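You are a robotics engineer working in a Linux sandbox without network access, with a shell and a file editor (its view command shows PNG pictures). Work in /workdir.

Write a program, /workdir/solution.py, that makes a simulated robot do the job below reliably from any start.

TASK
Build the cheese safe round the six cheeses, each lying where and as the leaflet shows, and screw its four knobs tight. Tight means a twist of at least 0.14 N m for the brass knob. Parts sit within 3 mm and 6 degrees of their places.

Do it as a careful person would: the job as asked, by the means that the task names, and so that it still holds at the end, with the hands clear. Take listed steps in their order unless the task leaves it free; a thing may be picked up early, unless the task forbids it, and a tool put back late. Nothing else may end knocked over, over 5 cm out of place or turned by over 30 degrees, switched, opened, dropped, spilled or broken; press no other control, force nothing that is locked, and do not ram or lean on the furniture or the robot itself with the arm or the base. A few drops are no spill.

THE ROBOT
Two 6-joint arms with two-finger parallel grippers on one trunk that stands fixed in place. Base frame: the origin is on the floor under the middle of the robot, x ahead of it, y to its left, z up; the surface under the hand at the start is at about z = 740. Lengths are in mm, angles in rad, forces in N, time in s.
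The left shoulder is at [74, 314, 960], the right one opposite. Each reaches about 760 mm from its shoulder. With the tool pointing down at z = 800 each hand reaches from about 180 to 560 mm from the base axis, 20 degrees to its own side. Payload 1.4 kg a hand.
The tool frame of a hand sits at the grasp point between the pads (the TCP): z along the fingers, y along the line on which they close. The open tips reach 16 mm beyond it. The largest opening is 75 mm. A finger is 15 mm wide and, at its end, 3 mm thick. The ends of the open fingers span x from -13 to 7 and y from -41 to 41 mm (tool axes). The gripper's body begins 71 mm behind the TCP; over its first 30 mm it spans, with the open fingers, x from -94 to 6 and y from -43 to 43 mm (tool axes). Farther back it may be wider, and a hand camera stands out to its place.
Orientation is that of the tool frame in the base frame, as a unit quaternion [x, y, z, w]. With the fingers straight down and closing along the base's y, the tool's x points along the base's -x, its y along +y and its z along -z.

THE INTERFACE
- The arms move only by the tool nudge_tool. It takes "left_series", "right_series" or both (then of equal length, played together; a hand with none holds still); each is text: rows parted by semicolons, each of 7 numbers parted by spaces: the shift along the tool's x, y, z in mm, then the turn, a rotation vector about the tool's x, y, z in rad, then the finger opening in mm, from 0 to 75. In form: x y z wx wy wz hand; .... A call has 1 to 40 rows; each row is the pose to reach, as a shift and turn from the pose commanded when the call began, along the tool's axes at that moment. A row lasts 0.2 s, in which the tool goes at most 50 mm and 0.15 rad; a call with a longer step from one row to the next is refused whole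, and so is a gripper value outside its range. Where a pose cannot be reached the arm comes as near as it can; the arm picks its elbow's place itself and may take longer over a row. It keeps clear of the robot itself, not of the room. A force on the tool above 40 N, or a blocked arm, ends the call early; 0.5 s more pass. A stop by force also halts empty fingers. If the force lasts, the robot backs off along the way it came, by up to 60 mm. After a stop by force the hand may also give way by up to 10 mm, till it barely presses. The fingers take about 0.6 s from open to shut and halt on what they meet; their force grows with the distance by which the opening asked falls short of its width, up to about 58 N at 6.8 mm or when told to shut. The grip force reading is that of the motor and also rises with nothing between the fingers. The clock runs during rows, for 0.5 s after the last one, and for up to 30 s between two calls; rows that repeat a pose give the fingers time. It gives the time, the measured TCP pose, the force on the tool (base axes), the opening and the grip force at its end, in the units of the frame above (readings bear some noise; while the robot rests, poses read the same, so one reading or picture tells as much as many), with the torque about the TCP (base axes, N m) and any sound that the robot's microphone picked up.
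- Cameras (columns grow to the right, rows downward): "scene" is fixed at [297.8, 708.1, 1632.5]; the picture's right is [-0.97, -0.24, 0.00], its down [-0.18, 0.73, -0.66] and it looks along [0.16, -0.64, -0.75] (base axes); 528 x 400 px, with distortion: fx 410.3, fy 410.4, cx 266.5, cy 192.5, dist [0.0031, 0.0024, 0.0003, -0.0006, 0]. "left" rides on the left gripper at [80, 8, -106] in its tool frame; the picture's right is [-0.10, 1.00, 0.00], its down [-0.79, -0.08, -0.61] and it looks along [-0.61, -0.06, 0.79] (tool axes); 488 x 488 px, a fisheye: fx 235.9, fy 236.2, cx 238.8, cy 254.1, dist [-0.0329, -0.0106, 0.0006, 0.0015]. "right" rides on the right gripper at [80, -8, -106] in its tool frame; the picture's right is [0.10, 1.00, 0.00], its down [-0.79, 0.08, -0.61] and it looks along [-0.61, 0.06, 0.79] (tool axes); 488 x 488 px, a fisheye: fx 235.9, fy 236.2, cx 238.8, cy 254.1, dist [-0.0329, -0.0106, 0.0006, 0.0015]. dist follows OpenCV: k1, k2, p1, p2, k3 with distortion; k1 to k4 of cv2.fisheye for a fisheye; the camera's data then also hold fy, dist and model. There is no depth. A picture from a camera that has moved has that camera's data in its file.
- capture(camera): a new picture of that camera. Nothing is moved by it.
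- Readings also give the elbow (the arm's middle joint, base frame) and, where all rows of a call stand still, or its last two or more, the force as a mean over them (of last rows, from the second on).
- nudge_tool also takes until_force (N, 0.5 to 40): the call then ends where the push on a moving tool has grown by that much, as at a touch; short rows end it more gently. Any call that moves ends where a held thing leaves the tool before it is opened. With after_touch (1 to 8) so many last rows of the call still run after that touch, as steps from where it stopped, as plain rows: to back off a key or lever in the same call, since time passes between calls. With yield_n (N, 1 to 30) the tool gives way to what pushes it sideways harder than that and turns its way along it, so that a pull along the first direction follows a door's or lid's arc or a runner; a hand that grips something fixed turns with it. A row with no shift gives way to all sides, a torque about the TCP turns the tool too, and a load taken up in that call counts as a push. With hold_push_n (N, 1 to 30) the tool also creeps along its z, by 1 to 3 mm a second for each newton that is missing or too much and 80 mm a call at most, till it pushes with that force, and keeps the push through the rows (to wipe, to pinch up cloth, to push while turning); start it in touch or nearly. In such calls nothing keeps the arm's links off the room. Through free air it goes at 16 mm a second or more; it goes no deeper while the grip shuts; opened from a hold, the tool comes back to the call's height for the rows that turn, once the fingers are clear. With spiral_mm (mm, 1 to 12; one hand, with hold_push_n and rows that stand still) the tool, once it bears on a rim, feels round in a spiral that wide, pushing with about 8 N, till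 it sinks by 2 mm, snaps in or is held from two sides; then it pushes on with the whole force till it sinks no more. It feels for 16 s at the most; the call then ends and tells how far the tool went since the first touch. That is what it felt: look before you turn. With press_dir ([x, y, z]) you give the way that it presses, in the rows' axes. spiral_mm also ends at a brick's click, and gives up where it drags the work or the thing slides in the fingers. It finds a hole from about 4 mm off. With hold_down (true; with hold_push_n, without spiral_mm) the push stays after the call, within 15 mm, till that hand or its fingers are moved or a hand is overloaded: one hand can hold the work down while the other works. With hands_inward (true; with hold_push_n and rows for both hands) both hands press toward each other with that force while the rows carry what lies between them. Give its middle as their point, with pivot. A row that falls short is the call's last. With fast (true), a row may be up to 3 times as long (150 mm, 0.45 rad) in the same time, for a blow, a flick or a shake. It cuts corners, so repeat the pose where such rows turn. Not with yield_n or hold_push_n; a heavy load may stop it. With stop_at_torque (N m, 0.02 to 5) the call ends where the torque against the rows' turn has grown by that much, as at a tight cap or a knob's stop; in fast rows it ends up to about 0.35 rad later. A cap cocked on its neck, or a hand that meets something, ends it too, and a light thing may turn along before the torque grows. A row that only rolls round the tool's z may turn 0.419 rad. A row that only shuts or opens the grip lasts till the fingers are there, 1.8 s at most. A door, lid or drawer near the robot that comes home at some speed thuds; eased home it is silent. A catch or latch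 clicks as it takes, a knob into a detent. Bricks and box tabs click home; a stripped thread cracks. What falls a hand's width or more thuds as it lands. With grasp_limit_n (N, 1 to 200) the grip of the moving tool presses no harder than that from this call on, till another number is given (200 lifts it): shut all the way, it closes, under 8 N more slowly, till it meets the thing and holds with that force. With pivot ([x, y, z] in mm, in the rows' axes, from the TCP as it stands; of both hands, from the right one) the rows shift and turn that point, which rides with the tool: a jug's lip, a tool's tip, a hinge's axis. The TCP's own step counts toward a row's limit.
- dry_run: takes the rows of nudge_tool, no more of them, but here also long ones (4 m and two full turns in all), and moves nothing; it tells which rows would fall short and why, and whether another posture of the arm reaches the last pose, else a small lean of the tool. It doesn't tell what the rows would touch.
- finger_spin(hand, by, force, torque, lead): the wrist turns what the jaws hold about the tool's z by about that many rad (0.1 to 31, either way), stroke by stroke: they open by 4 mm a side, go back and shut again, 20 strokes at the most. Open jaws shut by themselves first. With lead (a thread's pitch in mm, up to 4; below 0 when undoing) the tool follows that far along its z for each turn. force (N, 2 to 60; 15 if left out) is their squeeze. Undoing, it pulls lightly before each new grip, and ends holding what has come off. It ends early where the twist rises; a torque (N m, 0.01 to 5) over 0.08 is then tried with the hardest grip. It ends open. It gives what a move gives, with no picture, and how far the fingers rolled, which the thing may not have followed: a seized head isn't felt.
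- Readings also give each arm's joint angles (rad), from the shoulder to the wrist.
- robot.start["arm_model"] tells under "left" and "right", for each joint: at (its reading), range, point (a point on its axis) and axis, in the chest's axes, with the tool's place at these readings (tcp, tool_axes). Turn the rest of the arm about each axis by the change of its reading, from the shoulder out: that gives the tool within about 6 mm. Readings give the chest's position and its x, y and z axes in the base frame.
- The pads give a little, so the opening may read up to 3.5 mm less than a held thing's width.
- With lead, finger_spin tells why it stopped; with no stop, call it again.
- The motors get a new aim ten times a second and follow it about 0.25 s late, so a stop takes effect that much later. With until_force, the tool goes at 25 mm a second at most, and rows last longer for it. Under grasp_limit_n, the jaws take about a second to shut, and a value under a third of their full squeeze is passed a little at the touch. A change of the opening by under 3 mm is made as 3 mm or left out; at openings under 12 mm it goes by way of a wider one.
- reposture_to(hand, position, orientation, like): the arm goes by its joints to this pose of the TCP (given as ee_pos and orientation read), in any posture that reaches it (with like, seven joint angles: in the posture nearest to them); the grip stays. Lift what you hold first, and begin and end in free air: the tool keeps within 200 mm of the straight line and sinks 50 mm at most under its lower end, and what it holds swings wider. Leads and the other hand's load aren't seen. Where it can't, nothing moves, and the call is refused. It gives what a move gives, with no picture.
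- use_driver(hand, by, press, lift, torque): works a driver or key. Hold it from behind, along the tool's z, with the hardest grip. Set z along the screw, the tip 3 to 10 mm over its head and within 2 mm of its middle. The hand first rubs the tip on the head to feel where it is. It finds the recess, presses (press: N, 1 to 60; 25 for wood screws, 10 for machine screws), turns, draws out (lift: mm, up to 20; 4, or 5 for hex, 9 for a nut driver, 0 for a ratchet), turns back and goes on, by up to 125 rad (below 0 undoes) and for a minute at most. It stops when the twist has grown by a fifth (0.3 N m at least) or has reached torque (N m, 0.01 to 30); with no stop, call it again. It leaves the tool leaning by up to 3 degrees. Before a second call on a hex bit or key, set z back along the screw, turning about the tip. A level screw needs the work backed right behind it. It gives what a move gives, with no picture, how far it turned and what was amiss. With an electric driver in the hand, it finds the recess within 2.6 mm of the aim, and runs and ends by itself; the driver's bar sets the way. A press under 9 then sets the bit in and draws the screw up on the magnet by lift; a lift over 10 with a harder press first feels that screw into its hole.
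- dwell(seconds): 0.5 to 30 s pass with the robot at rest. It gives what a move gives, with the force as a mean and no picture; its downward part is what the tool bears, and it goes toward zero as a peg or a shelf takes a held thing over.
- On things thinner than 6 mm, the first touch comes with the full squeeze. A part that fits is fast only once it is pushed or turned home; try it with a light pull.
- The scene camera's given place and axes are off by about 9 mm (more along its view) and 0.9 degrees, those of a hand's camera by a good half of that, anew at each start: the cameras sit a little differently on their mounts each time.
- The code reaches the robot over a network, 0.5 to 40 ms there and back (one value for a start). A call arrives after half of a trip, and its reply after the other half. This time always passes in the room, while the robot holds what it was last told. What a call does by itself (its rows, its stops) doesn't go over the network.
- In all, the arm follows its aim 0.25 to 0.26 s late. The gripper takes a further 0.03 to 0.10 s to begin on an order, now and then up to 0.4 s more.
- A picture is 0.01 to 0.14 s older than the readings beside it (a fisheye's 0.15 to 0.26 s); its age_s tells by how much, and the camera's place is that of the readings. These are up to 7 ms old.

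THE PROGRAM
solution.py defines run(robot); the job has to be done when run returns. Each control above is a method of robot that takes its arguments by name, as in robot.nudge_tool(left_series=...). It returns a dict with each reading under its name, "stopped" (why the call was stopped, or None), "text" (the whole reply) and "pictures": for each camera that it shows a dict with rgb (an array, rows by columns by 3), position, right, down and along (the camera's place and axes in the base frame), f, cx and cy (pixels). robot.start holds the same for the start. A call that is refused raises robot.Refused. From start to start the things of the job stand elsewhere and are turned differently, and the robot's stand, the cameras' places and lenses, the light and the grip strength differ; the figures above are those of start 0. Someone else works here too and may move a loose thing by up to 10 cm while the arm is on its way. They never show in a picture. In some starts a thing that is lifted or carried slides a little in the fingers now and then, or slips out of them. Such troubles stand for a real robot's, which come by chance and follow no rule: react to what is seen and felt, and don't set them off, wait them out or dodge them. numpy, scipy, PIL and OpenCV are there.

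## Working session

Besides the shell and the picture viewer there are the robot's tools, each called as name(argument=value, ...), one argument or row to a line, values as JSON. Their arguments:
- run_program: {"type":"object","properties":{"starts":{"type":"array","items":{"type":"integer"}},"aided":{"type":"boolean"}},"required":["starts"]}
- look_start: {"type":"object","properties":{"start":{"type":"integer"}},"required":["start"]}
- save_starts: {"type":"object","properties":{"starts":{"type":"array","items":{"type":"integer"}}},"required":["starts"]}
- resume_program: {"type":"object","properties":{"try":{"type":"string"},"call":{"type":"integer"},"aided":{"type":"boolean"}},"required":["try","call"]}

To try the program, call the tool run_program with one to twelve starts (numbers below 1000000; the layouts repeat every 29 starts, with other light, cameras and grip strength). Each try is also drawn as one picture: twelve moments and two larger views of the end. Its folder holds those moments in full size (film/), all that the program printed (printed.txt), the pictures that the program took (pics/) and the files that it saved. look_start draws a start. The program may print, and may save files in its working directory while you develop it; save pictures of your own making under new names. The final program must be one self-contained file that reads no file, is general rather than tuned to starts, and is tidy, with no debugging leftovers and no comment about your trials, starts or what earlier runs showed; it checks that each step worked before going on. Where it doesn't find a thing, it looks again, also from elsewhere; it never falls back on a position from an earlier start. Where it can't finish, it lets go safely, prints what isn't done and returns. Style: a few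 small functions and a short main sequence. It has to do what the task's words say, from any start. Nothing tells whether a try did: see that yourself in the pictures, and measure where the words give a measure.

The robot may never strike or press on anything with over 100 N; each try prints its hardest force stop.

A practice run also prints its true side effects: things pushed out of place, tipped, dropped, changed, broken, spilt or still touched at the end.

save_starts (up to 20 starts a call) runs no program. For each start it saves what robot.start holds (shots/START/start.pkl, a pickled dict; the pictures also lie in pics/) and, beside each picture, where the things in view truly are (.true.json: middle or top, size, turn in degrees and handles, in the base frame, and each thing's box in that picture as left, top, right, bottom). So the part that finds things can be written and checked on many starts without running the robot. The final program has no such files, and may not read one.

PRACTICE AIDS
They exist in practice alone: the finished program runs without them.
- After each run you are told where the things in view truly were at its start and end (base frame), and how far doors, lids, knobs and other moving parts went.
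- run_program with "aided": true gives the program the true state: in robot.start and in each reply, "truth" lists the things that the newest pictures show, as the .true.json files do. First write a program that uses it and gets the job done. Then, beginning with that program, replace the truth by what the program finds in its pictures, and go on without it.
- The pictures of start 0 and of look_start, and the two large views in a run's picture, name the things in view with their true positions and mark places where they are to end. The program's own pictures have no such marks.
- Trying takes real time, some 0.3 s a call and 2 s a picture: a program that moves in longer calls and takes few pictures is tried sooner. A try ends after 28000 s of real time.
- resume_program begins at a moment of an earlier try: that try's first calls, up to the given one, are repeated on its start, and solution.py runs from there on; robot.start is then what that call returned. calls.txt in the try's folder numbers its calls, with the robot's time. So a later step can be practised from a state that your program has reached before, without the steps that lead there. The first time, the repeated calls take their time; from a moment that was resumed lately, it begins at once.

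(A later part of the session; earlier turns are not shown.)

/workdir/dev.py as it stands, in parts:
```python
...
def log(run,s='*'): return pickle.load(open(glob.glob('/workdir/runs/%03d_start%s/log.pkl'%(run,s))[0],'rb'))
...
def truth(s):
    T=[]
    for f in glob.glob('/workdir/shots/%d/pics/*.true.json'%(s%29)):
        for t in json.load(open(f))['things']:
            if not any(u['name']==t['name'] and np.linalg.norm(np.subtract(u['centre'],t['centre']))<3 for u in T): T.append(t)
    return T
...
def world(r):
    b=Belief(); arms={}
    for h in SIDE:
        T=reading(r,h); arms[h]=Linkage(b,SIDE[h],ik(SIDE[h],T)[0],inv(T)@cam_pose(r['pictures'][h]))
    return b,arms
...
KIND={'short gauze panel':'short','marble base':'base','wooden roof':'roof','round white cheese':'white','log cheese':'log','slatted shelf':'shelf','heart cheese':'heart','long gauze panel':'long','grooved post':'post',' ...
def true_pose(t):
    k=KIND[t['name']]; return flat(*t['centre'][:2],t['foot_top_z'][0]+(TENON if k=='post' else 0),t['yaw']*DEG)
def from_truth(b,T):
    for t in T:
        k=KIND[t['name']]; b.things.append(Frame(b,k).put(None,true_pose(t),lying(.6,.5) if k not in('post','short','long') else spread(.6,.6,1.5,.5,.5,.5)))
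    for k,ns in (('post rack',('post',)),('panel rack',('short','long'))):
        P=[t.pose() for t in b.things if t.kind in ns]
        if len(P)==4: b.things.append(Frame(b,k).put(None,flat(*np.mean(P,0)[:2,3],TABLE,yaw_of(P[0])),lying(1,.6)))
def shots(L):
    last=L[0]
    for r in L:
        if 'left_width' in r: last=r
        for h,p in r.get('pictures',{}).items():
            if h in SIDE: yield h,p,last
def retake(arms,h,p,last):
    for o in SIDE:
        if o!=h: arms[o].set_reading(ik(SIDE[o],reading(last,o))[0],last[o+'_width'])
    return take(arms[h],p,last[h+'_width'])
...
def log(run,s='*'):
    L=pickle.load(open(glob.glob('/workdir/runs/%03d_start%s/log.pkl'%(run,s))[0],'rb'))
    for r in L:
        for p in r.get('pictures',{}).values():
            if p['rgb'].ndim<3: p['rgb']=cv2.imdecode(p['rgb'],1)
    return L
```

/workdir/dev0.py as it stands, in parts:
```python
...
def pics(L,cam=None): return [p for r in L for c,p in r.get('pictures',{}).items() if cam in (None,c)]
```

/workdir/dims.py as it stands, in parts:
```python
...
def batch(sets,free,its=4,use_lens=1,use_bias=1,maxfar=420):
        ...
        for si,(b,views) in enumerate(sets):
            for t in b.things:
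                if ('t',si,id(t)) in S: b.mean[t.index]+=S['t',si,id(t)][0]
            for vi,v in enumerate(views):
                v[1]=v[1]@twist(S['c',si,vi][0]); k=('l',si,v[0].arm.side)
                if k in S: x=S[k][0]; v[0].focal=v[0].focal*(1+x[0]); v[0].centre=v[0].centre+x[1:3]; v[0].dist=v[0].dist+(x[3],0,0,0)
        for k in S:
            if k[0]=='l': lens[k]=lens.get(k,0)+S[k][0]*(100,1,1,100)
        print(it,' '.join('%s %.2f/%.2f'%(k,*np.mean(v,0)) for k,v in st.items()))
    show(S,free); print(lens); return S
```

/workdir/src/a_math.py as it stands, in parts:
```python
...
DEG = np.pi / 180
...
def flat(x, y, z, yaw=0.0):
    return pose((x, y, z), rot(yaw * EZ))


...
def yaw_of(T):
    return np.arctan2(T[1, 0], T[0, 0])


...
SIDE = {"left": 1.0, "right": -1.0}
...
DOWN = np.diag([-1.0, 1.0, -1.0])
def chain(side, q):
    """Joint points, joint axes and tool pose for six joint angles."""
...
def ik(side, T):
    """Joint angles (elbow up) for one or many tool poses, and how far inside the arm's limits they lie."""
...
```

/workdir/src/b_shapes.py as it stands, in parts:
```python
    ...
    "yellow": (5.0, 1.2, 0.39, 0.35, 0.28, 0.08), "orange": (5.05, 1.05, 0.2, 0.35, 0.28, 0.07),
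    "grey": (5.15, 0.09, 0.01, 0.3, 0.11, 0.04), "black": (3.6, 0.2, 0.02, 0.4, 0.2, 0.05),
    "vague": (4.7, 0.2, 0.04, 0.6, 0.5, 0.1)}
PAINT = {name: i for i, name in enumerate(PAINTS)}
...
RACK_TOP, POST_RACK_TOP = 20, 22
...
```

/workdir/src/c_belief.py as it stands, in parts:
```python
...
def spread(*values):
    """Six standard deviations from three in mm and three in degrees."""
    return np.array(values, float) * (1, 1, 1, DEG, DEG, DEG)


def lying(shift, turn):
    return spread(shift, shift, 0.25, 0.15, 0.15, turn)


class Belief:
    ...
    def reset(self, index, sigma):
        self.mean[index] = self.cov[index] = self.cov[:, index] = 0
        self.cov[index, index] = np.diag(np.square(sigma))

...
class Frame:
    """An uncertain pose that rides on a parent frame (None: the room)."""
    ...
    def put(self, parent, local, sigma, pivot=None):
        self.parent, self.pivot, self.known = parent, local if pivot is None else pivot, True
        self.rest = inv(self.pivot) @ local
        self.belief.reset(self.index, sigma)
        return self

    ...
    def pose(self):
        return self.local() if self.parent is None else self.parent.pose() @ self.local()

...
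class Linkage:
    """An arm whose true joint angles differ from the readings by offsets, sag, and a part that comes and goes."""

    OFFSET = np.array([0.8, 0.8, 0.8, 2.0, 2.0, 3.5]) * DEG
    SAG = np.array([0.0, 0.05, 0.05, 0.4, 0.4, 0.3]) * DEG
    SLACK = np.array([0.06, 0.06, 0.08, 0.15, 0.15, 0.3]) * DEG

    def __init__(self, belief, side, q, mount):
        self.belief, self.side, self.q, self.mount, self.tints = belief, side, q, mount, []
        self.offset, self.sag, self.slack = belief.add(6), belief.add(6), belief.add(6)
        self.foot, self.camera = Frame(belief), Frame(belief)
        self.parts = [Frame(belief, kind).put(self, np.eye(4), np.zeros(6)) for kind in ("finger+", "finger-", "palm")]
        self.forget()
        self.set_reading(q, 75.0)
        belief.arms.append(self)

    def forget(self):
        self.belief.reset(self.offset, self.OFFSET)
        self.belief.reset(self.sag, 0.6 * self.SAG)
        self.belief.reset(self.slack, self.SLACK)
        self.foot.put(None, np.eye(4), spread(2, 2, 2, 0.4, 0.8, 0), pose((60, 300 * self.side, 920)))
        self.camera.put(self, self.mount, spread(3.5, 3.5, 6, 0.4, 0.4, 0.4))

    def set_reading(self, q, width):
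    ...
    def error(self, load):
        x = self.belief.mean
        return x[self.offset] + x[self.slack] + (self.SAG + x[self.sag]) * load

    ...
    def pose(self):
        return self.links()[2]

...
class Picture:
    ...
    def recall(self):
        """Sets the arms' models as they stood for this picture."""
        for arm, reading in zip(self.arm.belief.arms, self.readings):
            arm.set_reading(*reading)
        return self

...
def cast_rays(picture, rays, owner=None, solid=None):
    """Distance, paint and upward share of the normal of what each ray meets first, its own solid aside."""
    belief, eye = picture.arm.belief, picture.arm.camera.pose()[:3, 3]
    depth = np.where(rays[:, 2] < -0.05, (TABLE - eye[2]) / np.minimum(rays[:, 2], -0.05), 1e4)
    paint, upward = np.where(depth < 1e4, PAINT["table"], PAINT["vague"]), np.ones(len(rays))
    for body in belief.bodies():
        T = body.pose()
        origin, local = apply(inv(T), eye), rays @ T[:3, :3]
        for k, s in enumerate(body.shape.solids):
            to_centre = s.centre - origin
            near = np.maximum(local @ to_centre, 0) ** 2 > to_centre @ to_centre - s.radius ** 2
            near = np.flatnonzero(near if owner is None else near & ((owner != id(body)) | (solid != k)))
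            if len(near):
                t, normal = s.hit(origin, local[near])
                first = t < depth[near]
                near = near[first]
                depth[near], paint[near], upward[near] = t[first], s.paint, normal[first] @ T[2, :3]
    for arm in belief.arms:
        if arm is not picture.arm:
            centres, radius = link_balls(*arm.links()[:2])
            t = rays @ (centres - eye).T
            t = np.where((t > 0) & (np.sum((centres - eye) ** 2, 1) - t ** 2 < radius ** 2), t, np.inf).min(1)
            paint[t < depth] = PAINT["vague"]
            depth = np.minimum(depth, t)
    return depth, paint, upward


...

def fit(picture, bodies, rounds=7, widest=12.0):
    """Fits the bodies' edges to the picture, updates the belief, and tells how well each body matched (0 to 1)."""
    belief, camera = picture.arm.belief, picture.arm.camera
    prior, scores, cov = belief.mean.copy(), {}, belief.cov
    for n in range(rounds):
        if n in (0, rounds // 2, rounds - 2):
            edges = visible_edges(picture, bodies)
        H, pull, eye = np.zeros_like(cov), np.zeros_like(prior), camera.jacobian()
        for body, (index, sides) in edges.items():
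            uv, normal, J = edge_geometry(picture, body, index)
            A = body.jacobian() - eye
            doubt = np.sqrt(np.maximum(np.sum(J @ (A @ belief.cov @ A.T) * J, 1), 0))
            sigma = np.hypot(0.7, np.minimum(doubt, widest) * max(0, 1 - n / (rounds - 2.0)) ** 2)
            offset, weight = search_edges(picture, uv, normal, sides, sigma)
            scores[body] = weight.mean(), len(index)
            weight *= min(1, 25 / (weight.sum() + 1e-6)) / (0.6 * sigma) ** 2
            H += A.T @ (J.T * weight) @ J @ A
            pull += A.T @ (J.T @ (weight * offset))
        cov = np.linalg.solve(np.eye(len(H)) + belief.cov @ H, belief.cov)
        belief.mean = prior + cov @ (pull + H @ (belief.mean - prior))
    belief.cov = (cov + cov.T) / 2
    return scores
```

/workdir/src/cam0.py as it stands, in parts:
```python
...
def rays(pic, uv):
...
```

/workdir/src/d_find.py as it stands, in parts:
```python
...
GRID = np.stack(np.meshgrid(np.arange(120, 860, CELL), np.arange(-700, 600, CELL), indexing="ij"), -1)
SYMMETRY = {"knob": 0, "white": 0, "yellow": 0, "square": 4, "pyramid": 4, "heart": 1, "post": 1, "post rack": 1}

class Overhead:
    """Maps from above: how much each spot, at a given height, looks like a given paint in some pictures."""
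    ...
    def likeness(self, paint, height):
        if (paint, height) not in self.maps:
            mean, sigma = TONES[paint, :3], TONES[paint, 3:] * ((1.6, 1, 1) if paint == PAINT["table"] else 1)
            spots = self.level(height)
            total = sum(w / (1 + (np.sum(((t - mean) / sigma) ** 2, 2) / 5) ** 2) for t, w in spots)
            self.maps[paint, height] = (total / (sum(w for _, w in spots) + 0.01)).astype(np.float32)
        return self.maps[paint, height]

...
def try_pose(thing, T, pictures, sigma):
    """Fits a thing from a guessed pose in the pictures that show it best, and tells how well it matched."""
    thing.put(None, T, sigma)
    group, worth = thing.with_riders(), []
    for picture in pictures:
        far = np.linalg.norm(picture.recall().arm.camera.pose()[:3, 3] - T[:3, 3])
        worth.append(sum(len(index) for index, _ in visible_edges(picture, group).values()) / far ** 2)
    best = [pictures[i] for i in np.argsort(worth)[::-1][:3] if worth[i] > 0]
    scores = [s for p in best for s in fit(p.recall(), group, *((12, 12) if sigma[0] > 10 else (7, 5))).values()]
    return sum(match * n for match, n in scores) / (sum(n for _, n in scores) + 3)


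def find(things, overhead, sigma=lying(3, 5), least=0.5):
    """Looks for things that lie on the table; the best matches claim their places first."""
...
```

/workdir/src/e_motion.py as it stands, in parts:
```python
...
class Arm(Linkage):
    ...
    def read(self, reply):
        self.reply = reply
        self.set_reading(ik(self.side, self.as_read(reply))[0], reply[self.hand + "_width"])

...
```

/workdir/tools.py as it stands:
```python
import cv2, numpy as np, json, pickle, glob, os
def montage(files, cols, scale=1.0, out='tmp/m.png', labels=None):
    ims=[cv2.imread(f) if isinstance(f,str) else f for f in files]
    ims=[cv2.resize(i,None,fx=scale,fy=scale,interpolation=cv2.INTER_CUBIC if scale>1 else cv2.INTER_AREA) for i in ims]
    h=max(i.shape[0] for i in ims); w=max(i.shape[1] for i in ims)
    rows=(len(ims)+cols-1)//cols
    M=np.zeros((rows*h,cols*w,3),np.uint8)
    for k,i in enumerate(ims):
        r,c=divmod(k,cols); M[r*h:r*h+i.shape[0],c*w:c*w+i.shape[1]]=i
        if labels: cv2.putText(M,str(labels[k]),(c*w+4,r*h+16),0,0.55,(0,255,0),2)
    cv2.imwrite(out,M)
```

View /workdir/tmp/m.png

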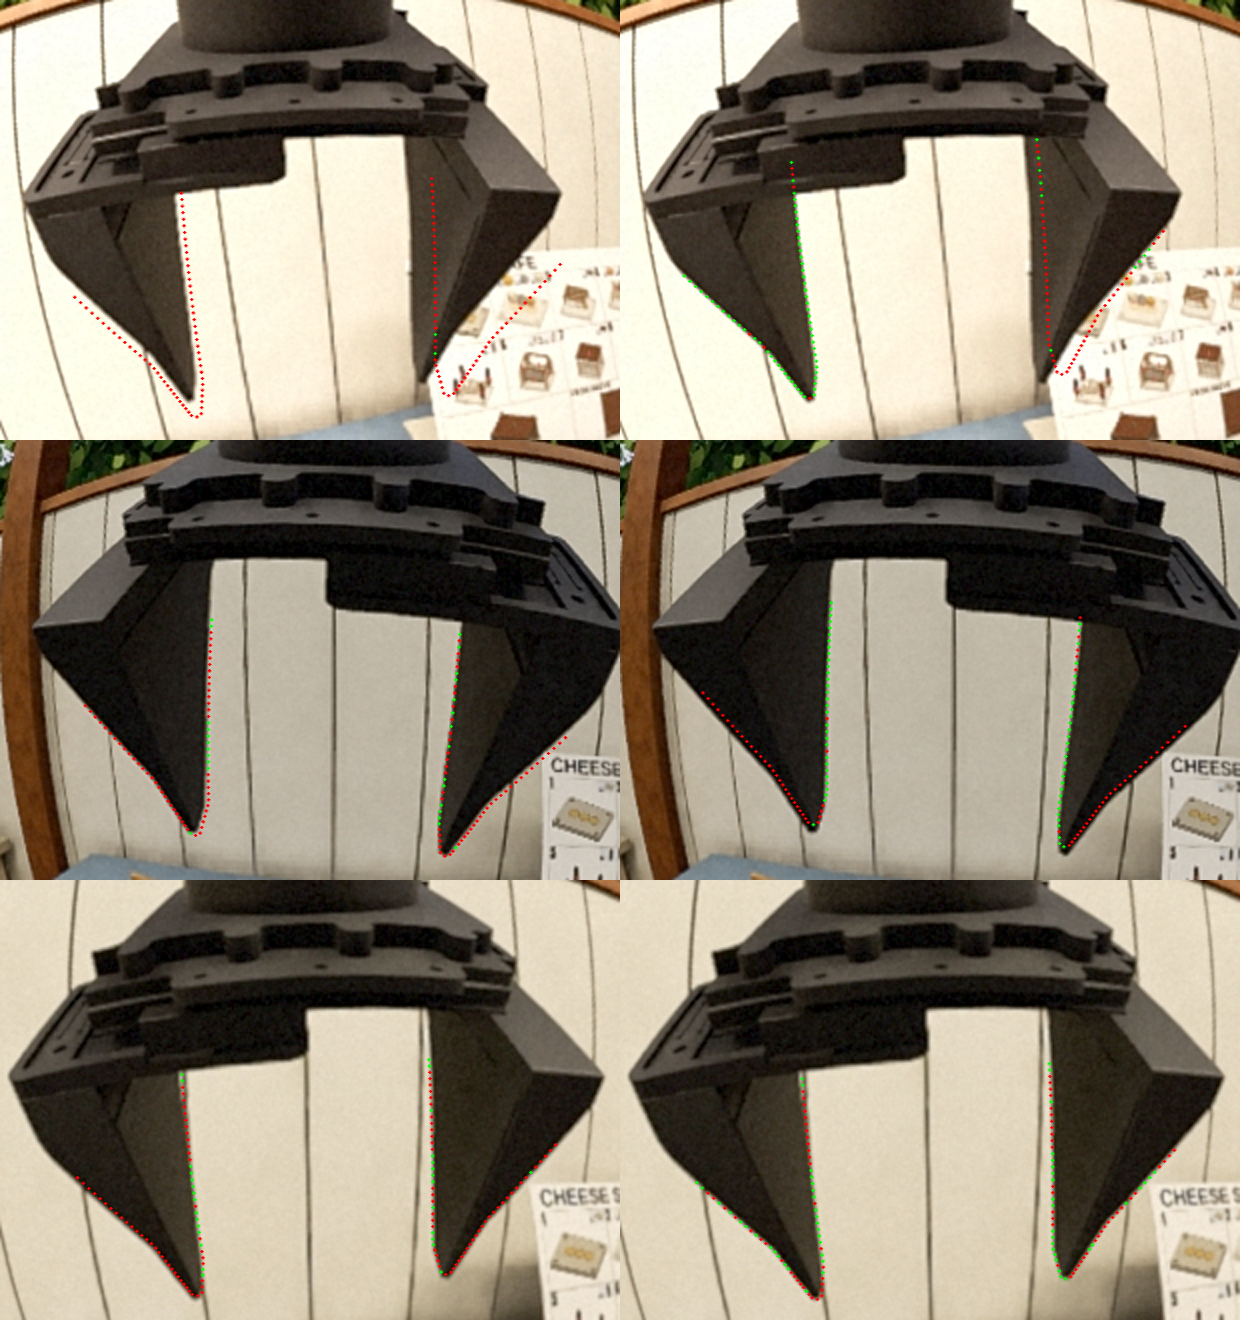

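```bash
cd /workdir && python - <<'E'
p='src/c_belief.py'; s=open(p).read()
s=s.replace("OFFSET = np.array([0.8, 0.8, 0.8, 2.0, 2.0, 3.5]) * DEG","OFFSET = np.array([0.4, 0.4, 0.5, 3.0, 1.6, 3.5]) * DEG")
s=s.replace('''        self.forget()
        self.set_reading(q, 75.0)
        belief.arms.append(self)

    def forget(self):
        self.belief.reset(self.offset, self.OFFSET)
        self.belief.reset(self.sag, 0.6 * self.SAG)
        self.belief.reset(self.slack, self.SLACK)
        self.foot.put(None, np.eye(4), spread(2, 2, 2, 0.4, 0.8, 0), pose((60, 300 * self.side, 920)))
        self.camera.put(self, self.mount, spread(3.5, 3.5, 6, 0.4, 0.4, 0.4))
''','''        for index, sigma in ((self.offset, self.OFFSET), (self.sag, 0.6 * self.SAG), (self.slack, self.SLACK)):
            belief.reset(index, sigma)
        self.foot.put(None, np.eye(4), spread(2.5, 2.5, 3, 0.3, 0.8, 0), pose((60, 300 * side, 920)))
        self.camera.put(self, mount, spread(4, 4, 5, 0.4, 0.4, 0.4))
        points, axes, T = chain(side, ik(side, pose((400, 300 * side, 800), DOWN))[0])
        tie = np.eye(len(belief.mean))  # the readings are true where the hand points down ahead of the shoulder
        tie[self.foot.index, self.offset][:3] = np.cross(T[:3, 3] - points, axes).T
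        belief.cov = tie @ belief.cov @ tie.T
        self.set_reading(q, 75.0)
        belief.arms.append(self)
''')
s=s.replace('''    paint, upward = np.where(depth < 1e4, PAINT["table"], PAINT["vague"]), np.ones(len(rays))
''','''    on_table = np.all(np.abs(eye[:2] + depth[:, None] * rays[:, :2] - (470, -50)) < (340, 600), 1)
    paint, upward = np.where(on_table, PAINT["table"], PAINT["vague"]), np.ones(len(rays))
''')
s=s.replace('''def fit(picture, bodies, rounds=7, widest=12.0):''','''def fit(picture, bodies, rounds=7, widest=12.0, jolt=0.0):''')
s=s.replace('''    prior, scores, cov = belief.mean.copy(), {}, belief.cov
''','''    prior, scores, cov = belief.mean, {}, belief.cov
    belief.mean = prior + jolt
''')
s=s.rstrip()+'''


def overall(scores):
    return sum(match * n for match, n in scores) / (sum(n for _, n in scores) + 3)


def best_fit(picture, bodies, tries, enough=0.7):
    """Fits from several starting points, drawn from the belief, till one matches well."""
    belief, rng, results = picture.arm.belief, np.random.default_rng(0), []
    mean, cov = belief.mean, belief.cov
    while len(results) < tries and not (results and results[-1][0] > enough):
        belief.mean, belief.cov = mean, cov
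        jolt = rng.multivariate_normal(0 * mean, cov, check_valid="ignore") if results else 0.0
        scores = fit(picture, bodies, 12, 8 if results else 12, jolt)
        results.append((overall(scores.values()), belief.mean, belief.cov))
    match, belief.mean, belief.cov = max(results, key=lambda result: result[0])
    return match


'''
open(p,'w').write(s)
p='src/b_shapes.py'; s=open(p).read()
s=s.replace('"black": (3.6, 0.2, 0.02, 0.4, 0.2, 0.05)','"black": (3.6, 0.2, 0.02, 0.55, 0.25, 0.07)')
open(p,'w').write(s)
p='src/d_find.py'; s=open(p).read()
s=s.replace('''    scores = [s for p in best for s in fit(p.recall(), group, *((12, 12) if sigma[0] > 10 else (7, 5))).values()]
    return sum(match * n for match, n in scores) / (sum(n for _, n in scores) + 3)''','''    effort = (12, 12) if sigma[0] > 10 else (7, 5)
    return overall([score for picture in best for score in fit(picture.recall(), group, *effort).values()])''')
open(p,'w').write(s)
E
cat > boot.py <<'E'
from dev import *
def survey_pics(L):
    b,arms=world(L[0]); P={h:[] for h in SIDE}
    for h,p,last in list(shots(L))[2:]: P[h].append(retake(arms,h,p,last))
    return b,arms,P
def err(t,TT):
    c=[u for u in TT if KIND[u['name']]==t.kind]
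    if not c or not t.known: return None
    u=min(c,key=lambda u:np.linalg.norm(true_pose(u)[:2,3]-t.pose()[:2,3])); U=true_pose(u); f=SYMMETRY.get(t.kind,2)
    return np.append(t.pose()[:3,3]-U[:3,3], np.angle(np.exp(1j*f*(yaw_of(t.pose())-yaw_of(U))))/max(f,1)/DEG)
def boot(run,s,say=print):
    L=log(run,s); b,arms,P=survey_pics(L); TT=truth(s); t0=time.time()
    base=Frame(b,'base'); b.things.append(base)
    for h in ('right','left'):
        a=arms[h]
        sc=np.array([best_fit(p.recall(),a.parts,12) for p in P[h][:1]])
        o=find([base],Overhead(P[h][:1]),lying(30,8))
        say(s,h,'fing',sc,'offers',np.array([x[1] for x in o]),err(base,TT))
        say('   ',np.array([best_fit(p.recall(),a.parts+[base],8) for p in P[h]]),err(base,TT),a.error(a.load)/DEG,b.mean[a.camera.index]/spread(1,1,1,1,1,1))
    say('   ',np.array([best_fit(p.recall(),[base],8) for p in P['right']]),err(base,TT),time.time()-t0)
    return b,arms,P,base,TT
if __name__=='__main__':
  for s in map(int,sys.argv[2:]): boot(int(sys.argv[1]),s)
E
export OMP_NUM_THREADS=1; python boot.py 17 0 3 9 14 17 21
```

```text
0 right fing [0.91] offers [0.82 0.82 0.81 0.82] [-0.35 -8.81 -0.01 -0.75]
    [0.85 0.84 0.84 0.82 0.85 0.85] [-0.32 -0.88 -0.01 -0.33] [ 0.05  0.32  0.09 -6.66  0.54 -2.31] [-2.31  2.18  4.89 -0.05  0.46 -0.22]
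0 left fing [0.89] offers [0.88 0.88 0.88 0.88] [ 1.55  2.32 -0.   -0.18]
    [0.89 0.78 0.85 0.76 0.68 0.59] [ 1.94  2.1  -0.    0.26] [ 0.04  0.45  0.35 -2.75  1.66 -1.59] [ 2.28 -5.52 -2.83 -0.4   0.56  0.11]
    [0.81 0.84 0.82 0.79 0.82 0.81] [-0.08  0.25 -0.   -0.13] 3.642522096633911
3 right fing [0.9] offers [0.9 0.9 0.9 0.9] [-1.35 -1.41 -0.    0.43]
    [0.91 0.84 0.87 0.85 0.85 0.84] [-2.52  0.13 -0.01  0.3 ] [ 0.03  0.12  0.05 -4.37 -0.47  2.55] [-2.2  -0.94  0.56 -0.2   0.6  -0.31]
3 left fing [0.88] offers [0.88 0.88 0.88 0.88] [-3.36 -9.52 -0.01 -1.22]
    [0.89 0.86 0.85 0.84 0.82 0.64] [ 2.11 -0.82 -0.01  0.38] [ 0.04  0.31  0.23  1.99  1.15 -1.91] [-2.33 -0.12 -4.65 -0.14  0.2  -0.54]
    [0.9  0.85 0.89 0.84 0.84 0.83] [-0.68 -0.68 -0.02  0.2 ] 3.017347812652588
9 right fing [0.9] offers [0.88 0.89 0.89 0.89] [ 4.5   4.16 -0.01  1.67]
    [0.9  0.87 0.85 0.83 0.86 0.83] [ 0.35 -0.61 -0.01  0.17] [0.01 0.29 0.2  2.96 0.18 0.84] [-4.23 -3.17  7.58 -0.58  0.16  0.41]
9 left fing [0.91] offers [0.86 0.86 0.86 0.86] [ 2.28 -0.88 -0.01  0.11]
    [0.87 0.76 0.83 0.75 0.69 0.67] [ 0.66 -0.32 -0.01  0.26] [ 0.01  0.43  0.37  0.57 -0.28 -0.98] [ 5.25  5.54 -8.09 -0.2   0.57  0.21]
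    [0.89 0.87 0.86 0.83 0.85 0.81] [ 0.2  -0.53 -0.02  0.2 ] 3.55912446975708
14 right fing [0.86] offers [0.86 0.86 0.86 0.86] [-6.39 10.64 -0.01  3.87]
    [0.87 0.88 0.86 0.84 0.84 0.78] [ 0.72 -2.98 -0.01 -0.27] [ 0.07  0.38 -0.12 -0.07  0.17  7.52] [ 3.03 -4.84  6.23 -0.37  0.94  0.07]
14 left fing [0.84] offers [0.89 0.89 0.89 0.89] [ -3.8  -13.47  -0.    -3.08]
    [0.88 0.81 0.86 0.82 0.8  0.72] [ 1.04  0.51 -0.01  0.15] [0.06 0.04 0.11 0.35 0.78 5.14] [-1.66  0.85  0.29 -0.12  0.56 -0.17]
    [0.86 0.87 0.86 0.84 0.81 0.74] [-0.25 -1.34  0.01 -0.08] 2.578139305114746
17 right fing [0.87] offers [0.85 0.85 0.85 0.85] [-5.23  6.79 -0.01  4.04]
    [0.86 0.81 0.83 0.82 0.83 0.76] [ 1.2  -2.46 -0.   -0.79] [ 0.09  0.39  0.13 -0.1   2.07  4.67] [-4.77  0.28  1.12 -0.43  0.24 -0.53]
17 left fing [0.71] offers [0.72 0.72 0.72 0.71] [ 2.75 -5.73 -0.01 -0.72]
    [0.73 0.72 0.78 0.76 0.76 0.62] [ 3.26  1.89 -0.01  0.37] [ 0.19  0.67  0.78  0.28  1.56 -1.39] [-3.38 -2.86 -8.27  1.41 -0.38  0.15]
    [0.86 0.82 0.85 0.8  0.8  0.74] [-0.19 -0.8  -0.   -0.31] 3.2203192710876465
21 right fing [0.89] offers [0.85 0.85 0.85 0.18] [ 4.03  6.06 -0.01  1.78]
    [0.87 0.84 0.84 0.81 0.85 0.79] [-1.23  0.97 -0.    0.06] [ 0.04  0.31  0.36  4.04 -1.27  3.5 ] [ 4.79 -8.13  4.21  0.5   0.51 -0.  ]
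21 left fing [0.89] offers [0.86 0.87 0.87 0.87] [ 1.88  3.78 -0.01  0.28]
    [0.87 0.83 0.85 0.82 0.82 0.77] [-4.01 -1.19 -0.   -0.46] [ 0.    0.2   0.04 -3.18 -1.24  0.94] [-1.36  3.15 -5.42 -0.05  1.   -0.17]
    [0.86 0.81 0.82 0.8  0.83 0.74] [-1.23  0.38 -0.01 -0.09] 2.6224794387817383
```

```bash
cd /workdir && sed -i 's/"post rack": 1}/"post rack": 1, "panel rack": 1}/' src/d_find.py && sed -i 's/best_fit(p.recall(),a.parts,12)/best_fit(p.recall(),a.parts,12,.8)/' boot.py && cat > det.py <<'E'
from boot import *
def all_things(b):
    def new(k): b.things.append(Frame(b,k)); return b.things[-1]
    pr,nr=new('post rack'),new('panel rack')
    for x in (-75,-25,25,75): new('post').put(pr,flat(x,0,POST_RACK_TOP),spread(.5,.5,.5,.7,.7,2))
    for y,k in zip((-57,-19,19,57),('short','short','long','long')): new(k).put(nr,flat(0,y,6),spread(3,.5,.5,1,.2,.3))
    return [pr,nr,new('roof'),new('shelf')],[new(k) for k in ('white','yellow','square','pyramid','heart','log')+('knob',)*4]
def detect(run,s,say=print):
    b,arms,P,base,TT=boot(run,s,lambda *a:0); big,small=all_things(b); pics=P['right']+P['left']; t0=time.time()
    for grp in (big,small):
        o=find(grp,Overhead(pics))
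        for k in dict.fromkeys(t.kind for t in grp):
            say('  %-10s'%k,' '.join('%.2f/%.2f'%(x[1],(x[0]-x[1])/.3) for x in o if x[2]==k),*[(err(t,TT) if err(t,TT) is not None else t.pose()[:2,3].round()) if t.known else None for t in grp if t.kind==k])
        say(s,'time',time.time()-t0)
    return b,arms,pics,TT
if __name__=='__main__':
  for s in map(int,sys.argv[2:]): detect(int(sys.argv[1]),s)
E
export OMP_NUM_THREADS=1; python det.py 17 0 14 17
```

```text
  post rack  0.21/0.33 0.68/0.29 0.19/0.29 0.16/0.28 [490. 244.]
  panel rack 0.18/0.22 0.46/0.21 0.20/0.20 0.31/0.18 None
  roof       0.83/0.63 0.58/0.44 0.22/0.39 0.80/0.39 [-2.03 -1.34  0.02 -0.27]
  shelf      0.82/0.30 0.58/0.23 0.17/0.21 0.45/0.21 [-2.57 -1.38  0.04  0.22]
0 time 8.523128032684326
  white      0.84/0.80 0.54/0.58 0.24/0.53 0.27/0.52 [-3.51  0.91 -0.09  0.  ]
  yellow     0.78/0.37 0.20/0.20 0.58/0.13 0.22/0.11 [-1.97 -0.84 -0.07  0.  ]
  square     0.74/0.58 0.24/0.45 0.18/0.27 0.29/0.26 [396. 162.]
  pyramid    0.44/0.75 0.45/0.75 0.73/0.73 0.71/0.71 [-3.75 -0.63  0.06  1.53]
  heart      0.57/0.79 0.49/0.77 0.51/0.77 0.45/0.77 [   0.26   -6.6     0.06 -133.34]
  log        0.73/0.82 0.32/0.60 0.27/0.59 0.35/0.59 [-3.62 -0.06 -0.11 -0.04]
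  knob       0.74/0.78 0.76/0.69 0.78/0.68 0.75/0.38 0.42/0.36 0.42/0.33 0.40/0.32 0.42/0.23 0.30/0.22 0.34/0.21 [428. 361.] [433. 416.] [377. 270.] [675. 388.]
0 time 18.37954092025757
  post rack  0.69/0.34 0.64/0.33 0.23/0.30 0.48/0.27 [290. 214.]
  panel rack 0.78/0.39 0.62/0.32 0.20/0.29 0.21/0.29 [466. 241.]
  roof       0.81/0.76 0.40/0.48 0.59/0.48 0.43/0.46 [-3.15 -1.14  0.07 -0.19]
  shelf      0.67/0.31 0.37/0.25 0.42/0.22 0.40/0.21 [-3.11 -0.55 -0.03 -0.3 ]
14 time 8.655329942703247
  white      0.72/0.76 0.54/0.65 0.31/0.59 0.21/0.58 [-2.8  -0.37 -0.02  0.  ]
  yellow     0.77/0.62 0.60/0.26 0.19/0.16 0.19/0.11 [-0.41  0.1  -0.21  0.  ]
  square     0.67/0.61 0.29/0.49 0.30/0.31 0.20/0.24 [276.  33.]
  pyramid    0.68/0.68 0.74/0.61 0.39/0.57 0.20/0.54 [-3.16 -1.13 -0.03 -4.78]
  heart      0.69/0.89 0.48/0.85 0.44/0.77 0.50/0.75 [-2.95 -1.08 -0.11  0.2 ]
  log        0.17/0.59 0.23/0.59 0.20/0.59 0.20/0.59 None
  knob       0.70/0.74 0.77/0.60 0.79/0.58 0.36/0.37 0.31/0.34 0.33/0.33 0.23/0.26 0.31/0.26 0.24/0.26 0.27/0.25 [469. 431.] [ 413. -130.] [254. -30.] None
14 time 17.799023628234863
  post rack  0.66/0.33 0.59/0.31 0.45/0.28 0.23/0.24 [371. 334.]
  panel rack 0.71/0.26 0.47/0.25 0.51/0.25 0.32/0.24 [537. 262.]
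  roof       0.79/0.72 0.49/0.50 0.50/0.44 0.31/0.41 [-2.12 -1.44  0.06  0.04]
  shelf      0.75/0.35 0.47/0.25 0.22/0.23 0.43/0.22 [-2.21 -1.45 -0.04  0.3 ]
17 time 9.691301345825195
  white      0.23/0.59 0.22/0.58 0.24/0.58 0.24/0.58 None
  yellow     0.73/0.54 0.29/0.13 0.27/0.12 0.22/0.11 [-3.65 -0.83 -0.11  0.  ]
  square     0.62/0.18 0.61/0.18 0.30/0.12 0.48/0.11 [407. 159.]
  pyramid    0.71/0.70 0.79/0.65 0.15/0.52 0.22/0.52 [-2.44 -2.71  0.01 -1.9 ]
  heart      0.27/0.68 0.21/0.67 0.23/0.66 0.21/0.66 None
  log        0.38/0.60 0.36/0.60 0.26/0.59 0.30/0.59 None
  knob       0.70/0.70 0.73/0.70 0.73/0.52 0.63/0.33 0.27/0.31 0.27/0.30 0.30/0.28 0.29/0.27 0.32/0.18 0.00/0.15 [383. 496.] [397. 567.] [354. 566.] [426. 306.]
17 time 18.904046773910522
```

```bash
cd /workdir && cat > z.py <<'E'
from det import *
ims=[]
for s in (17,14):
    b,arms,P,base,TT=boot(17,s,lambda *a:0); pics=P['right']+P['left']; o=Overhead(pics)
    for h,ks in ((12,('table',)*3),(28,('white','grey','brass')),(24,('pine','teak','orange'))):
        m=np.dstack([o.likeness(PAINT[k],h) for k in ks]); ims.append(cv2.resize((m[::-1,::-1]*255).astype(np.uint8),None,fx=1.5,fy=1.5))
    if s==17: raw=[np.ascontiguousarray(p.raw[::-1,::-1,::-1]) for p in (pics[2],pics[8],pics[9])]
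montage(ims+raw,3,1)
E
python z.py
```

```text
(no output)
```

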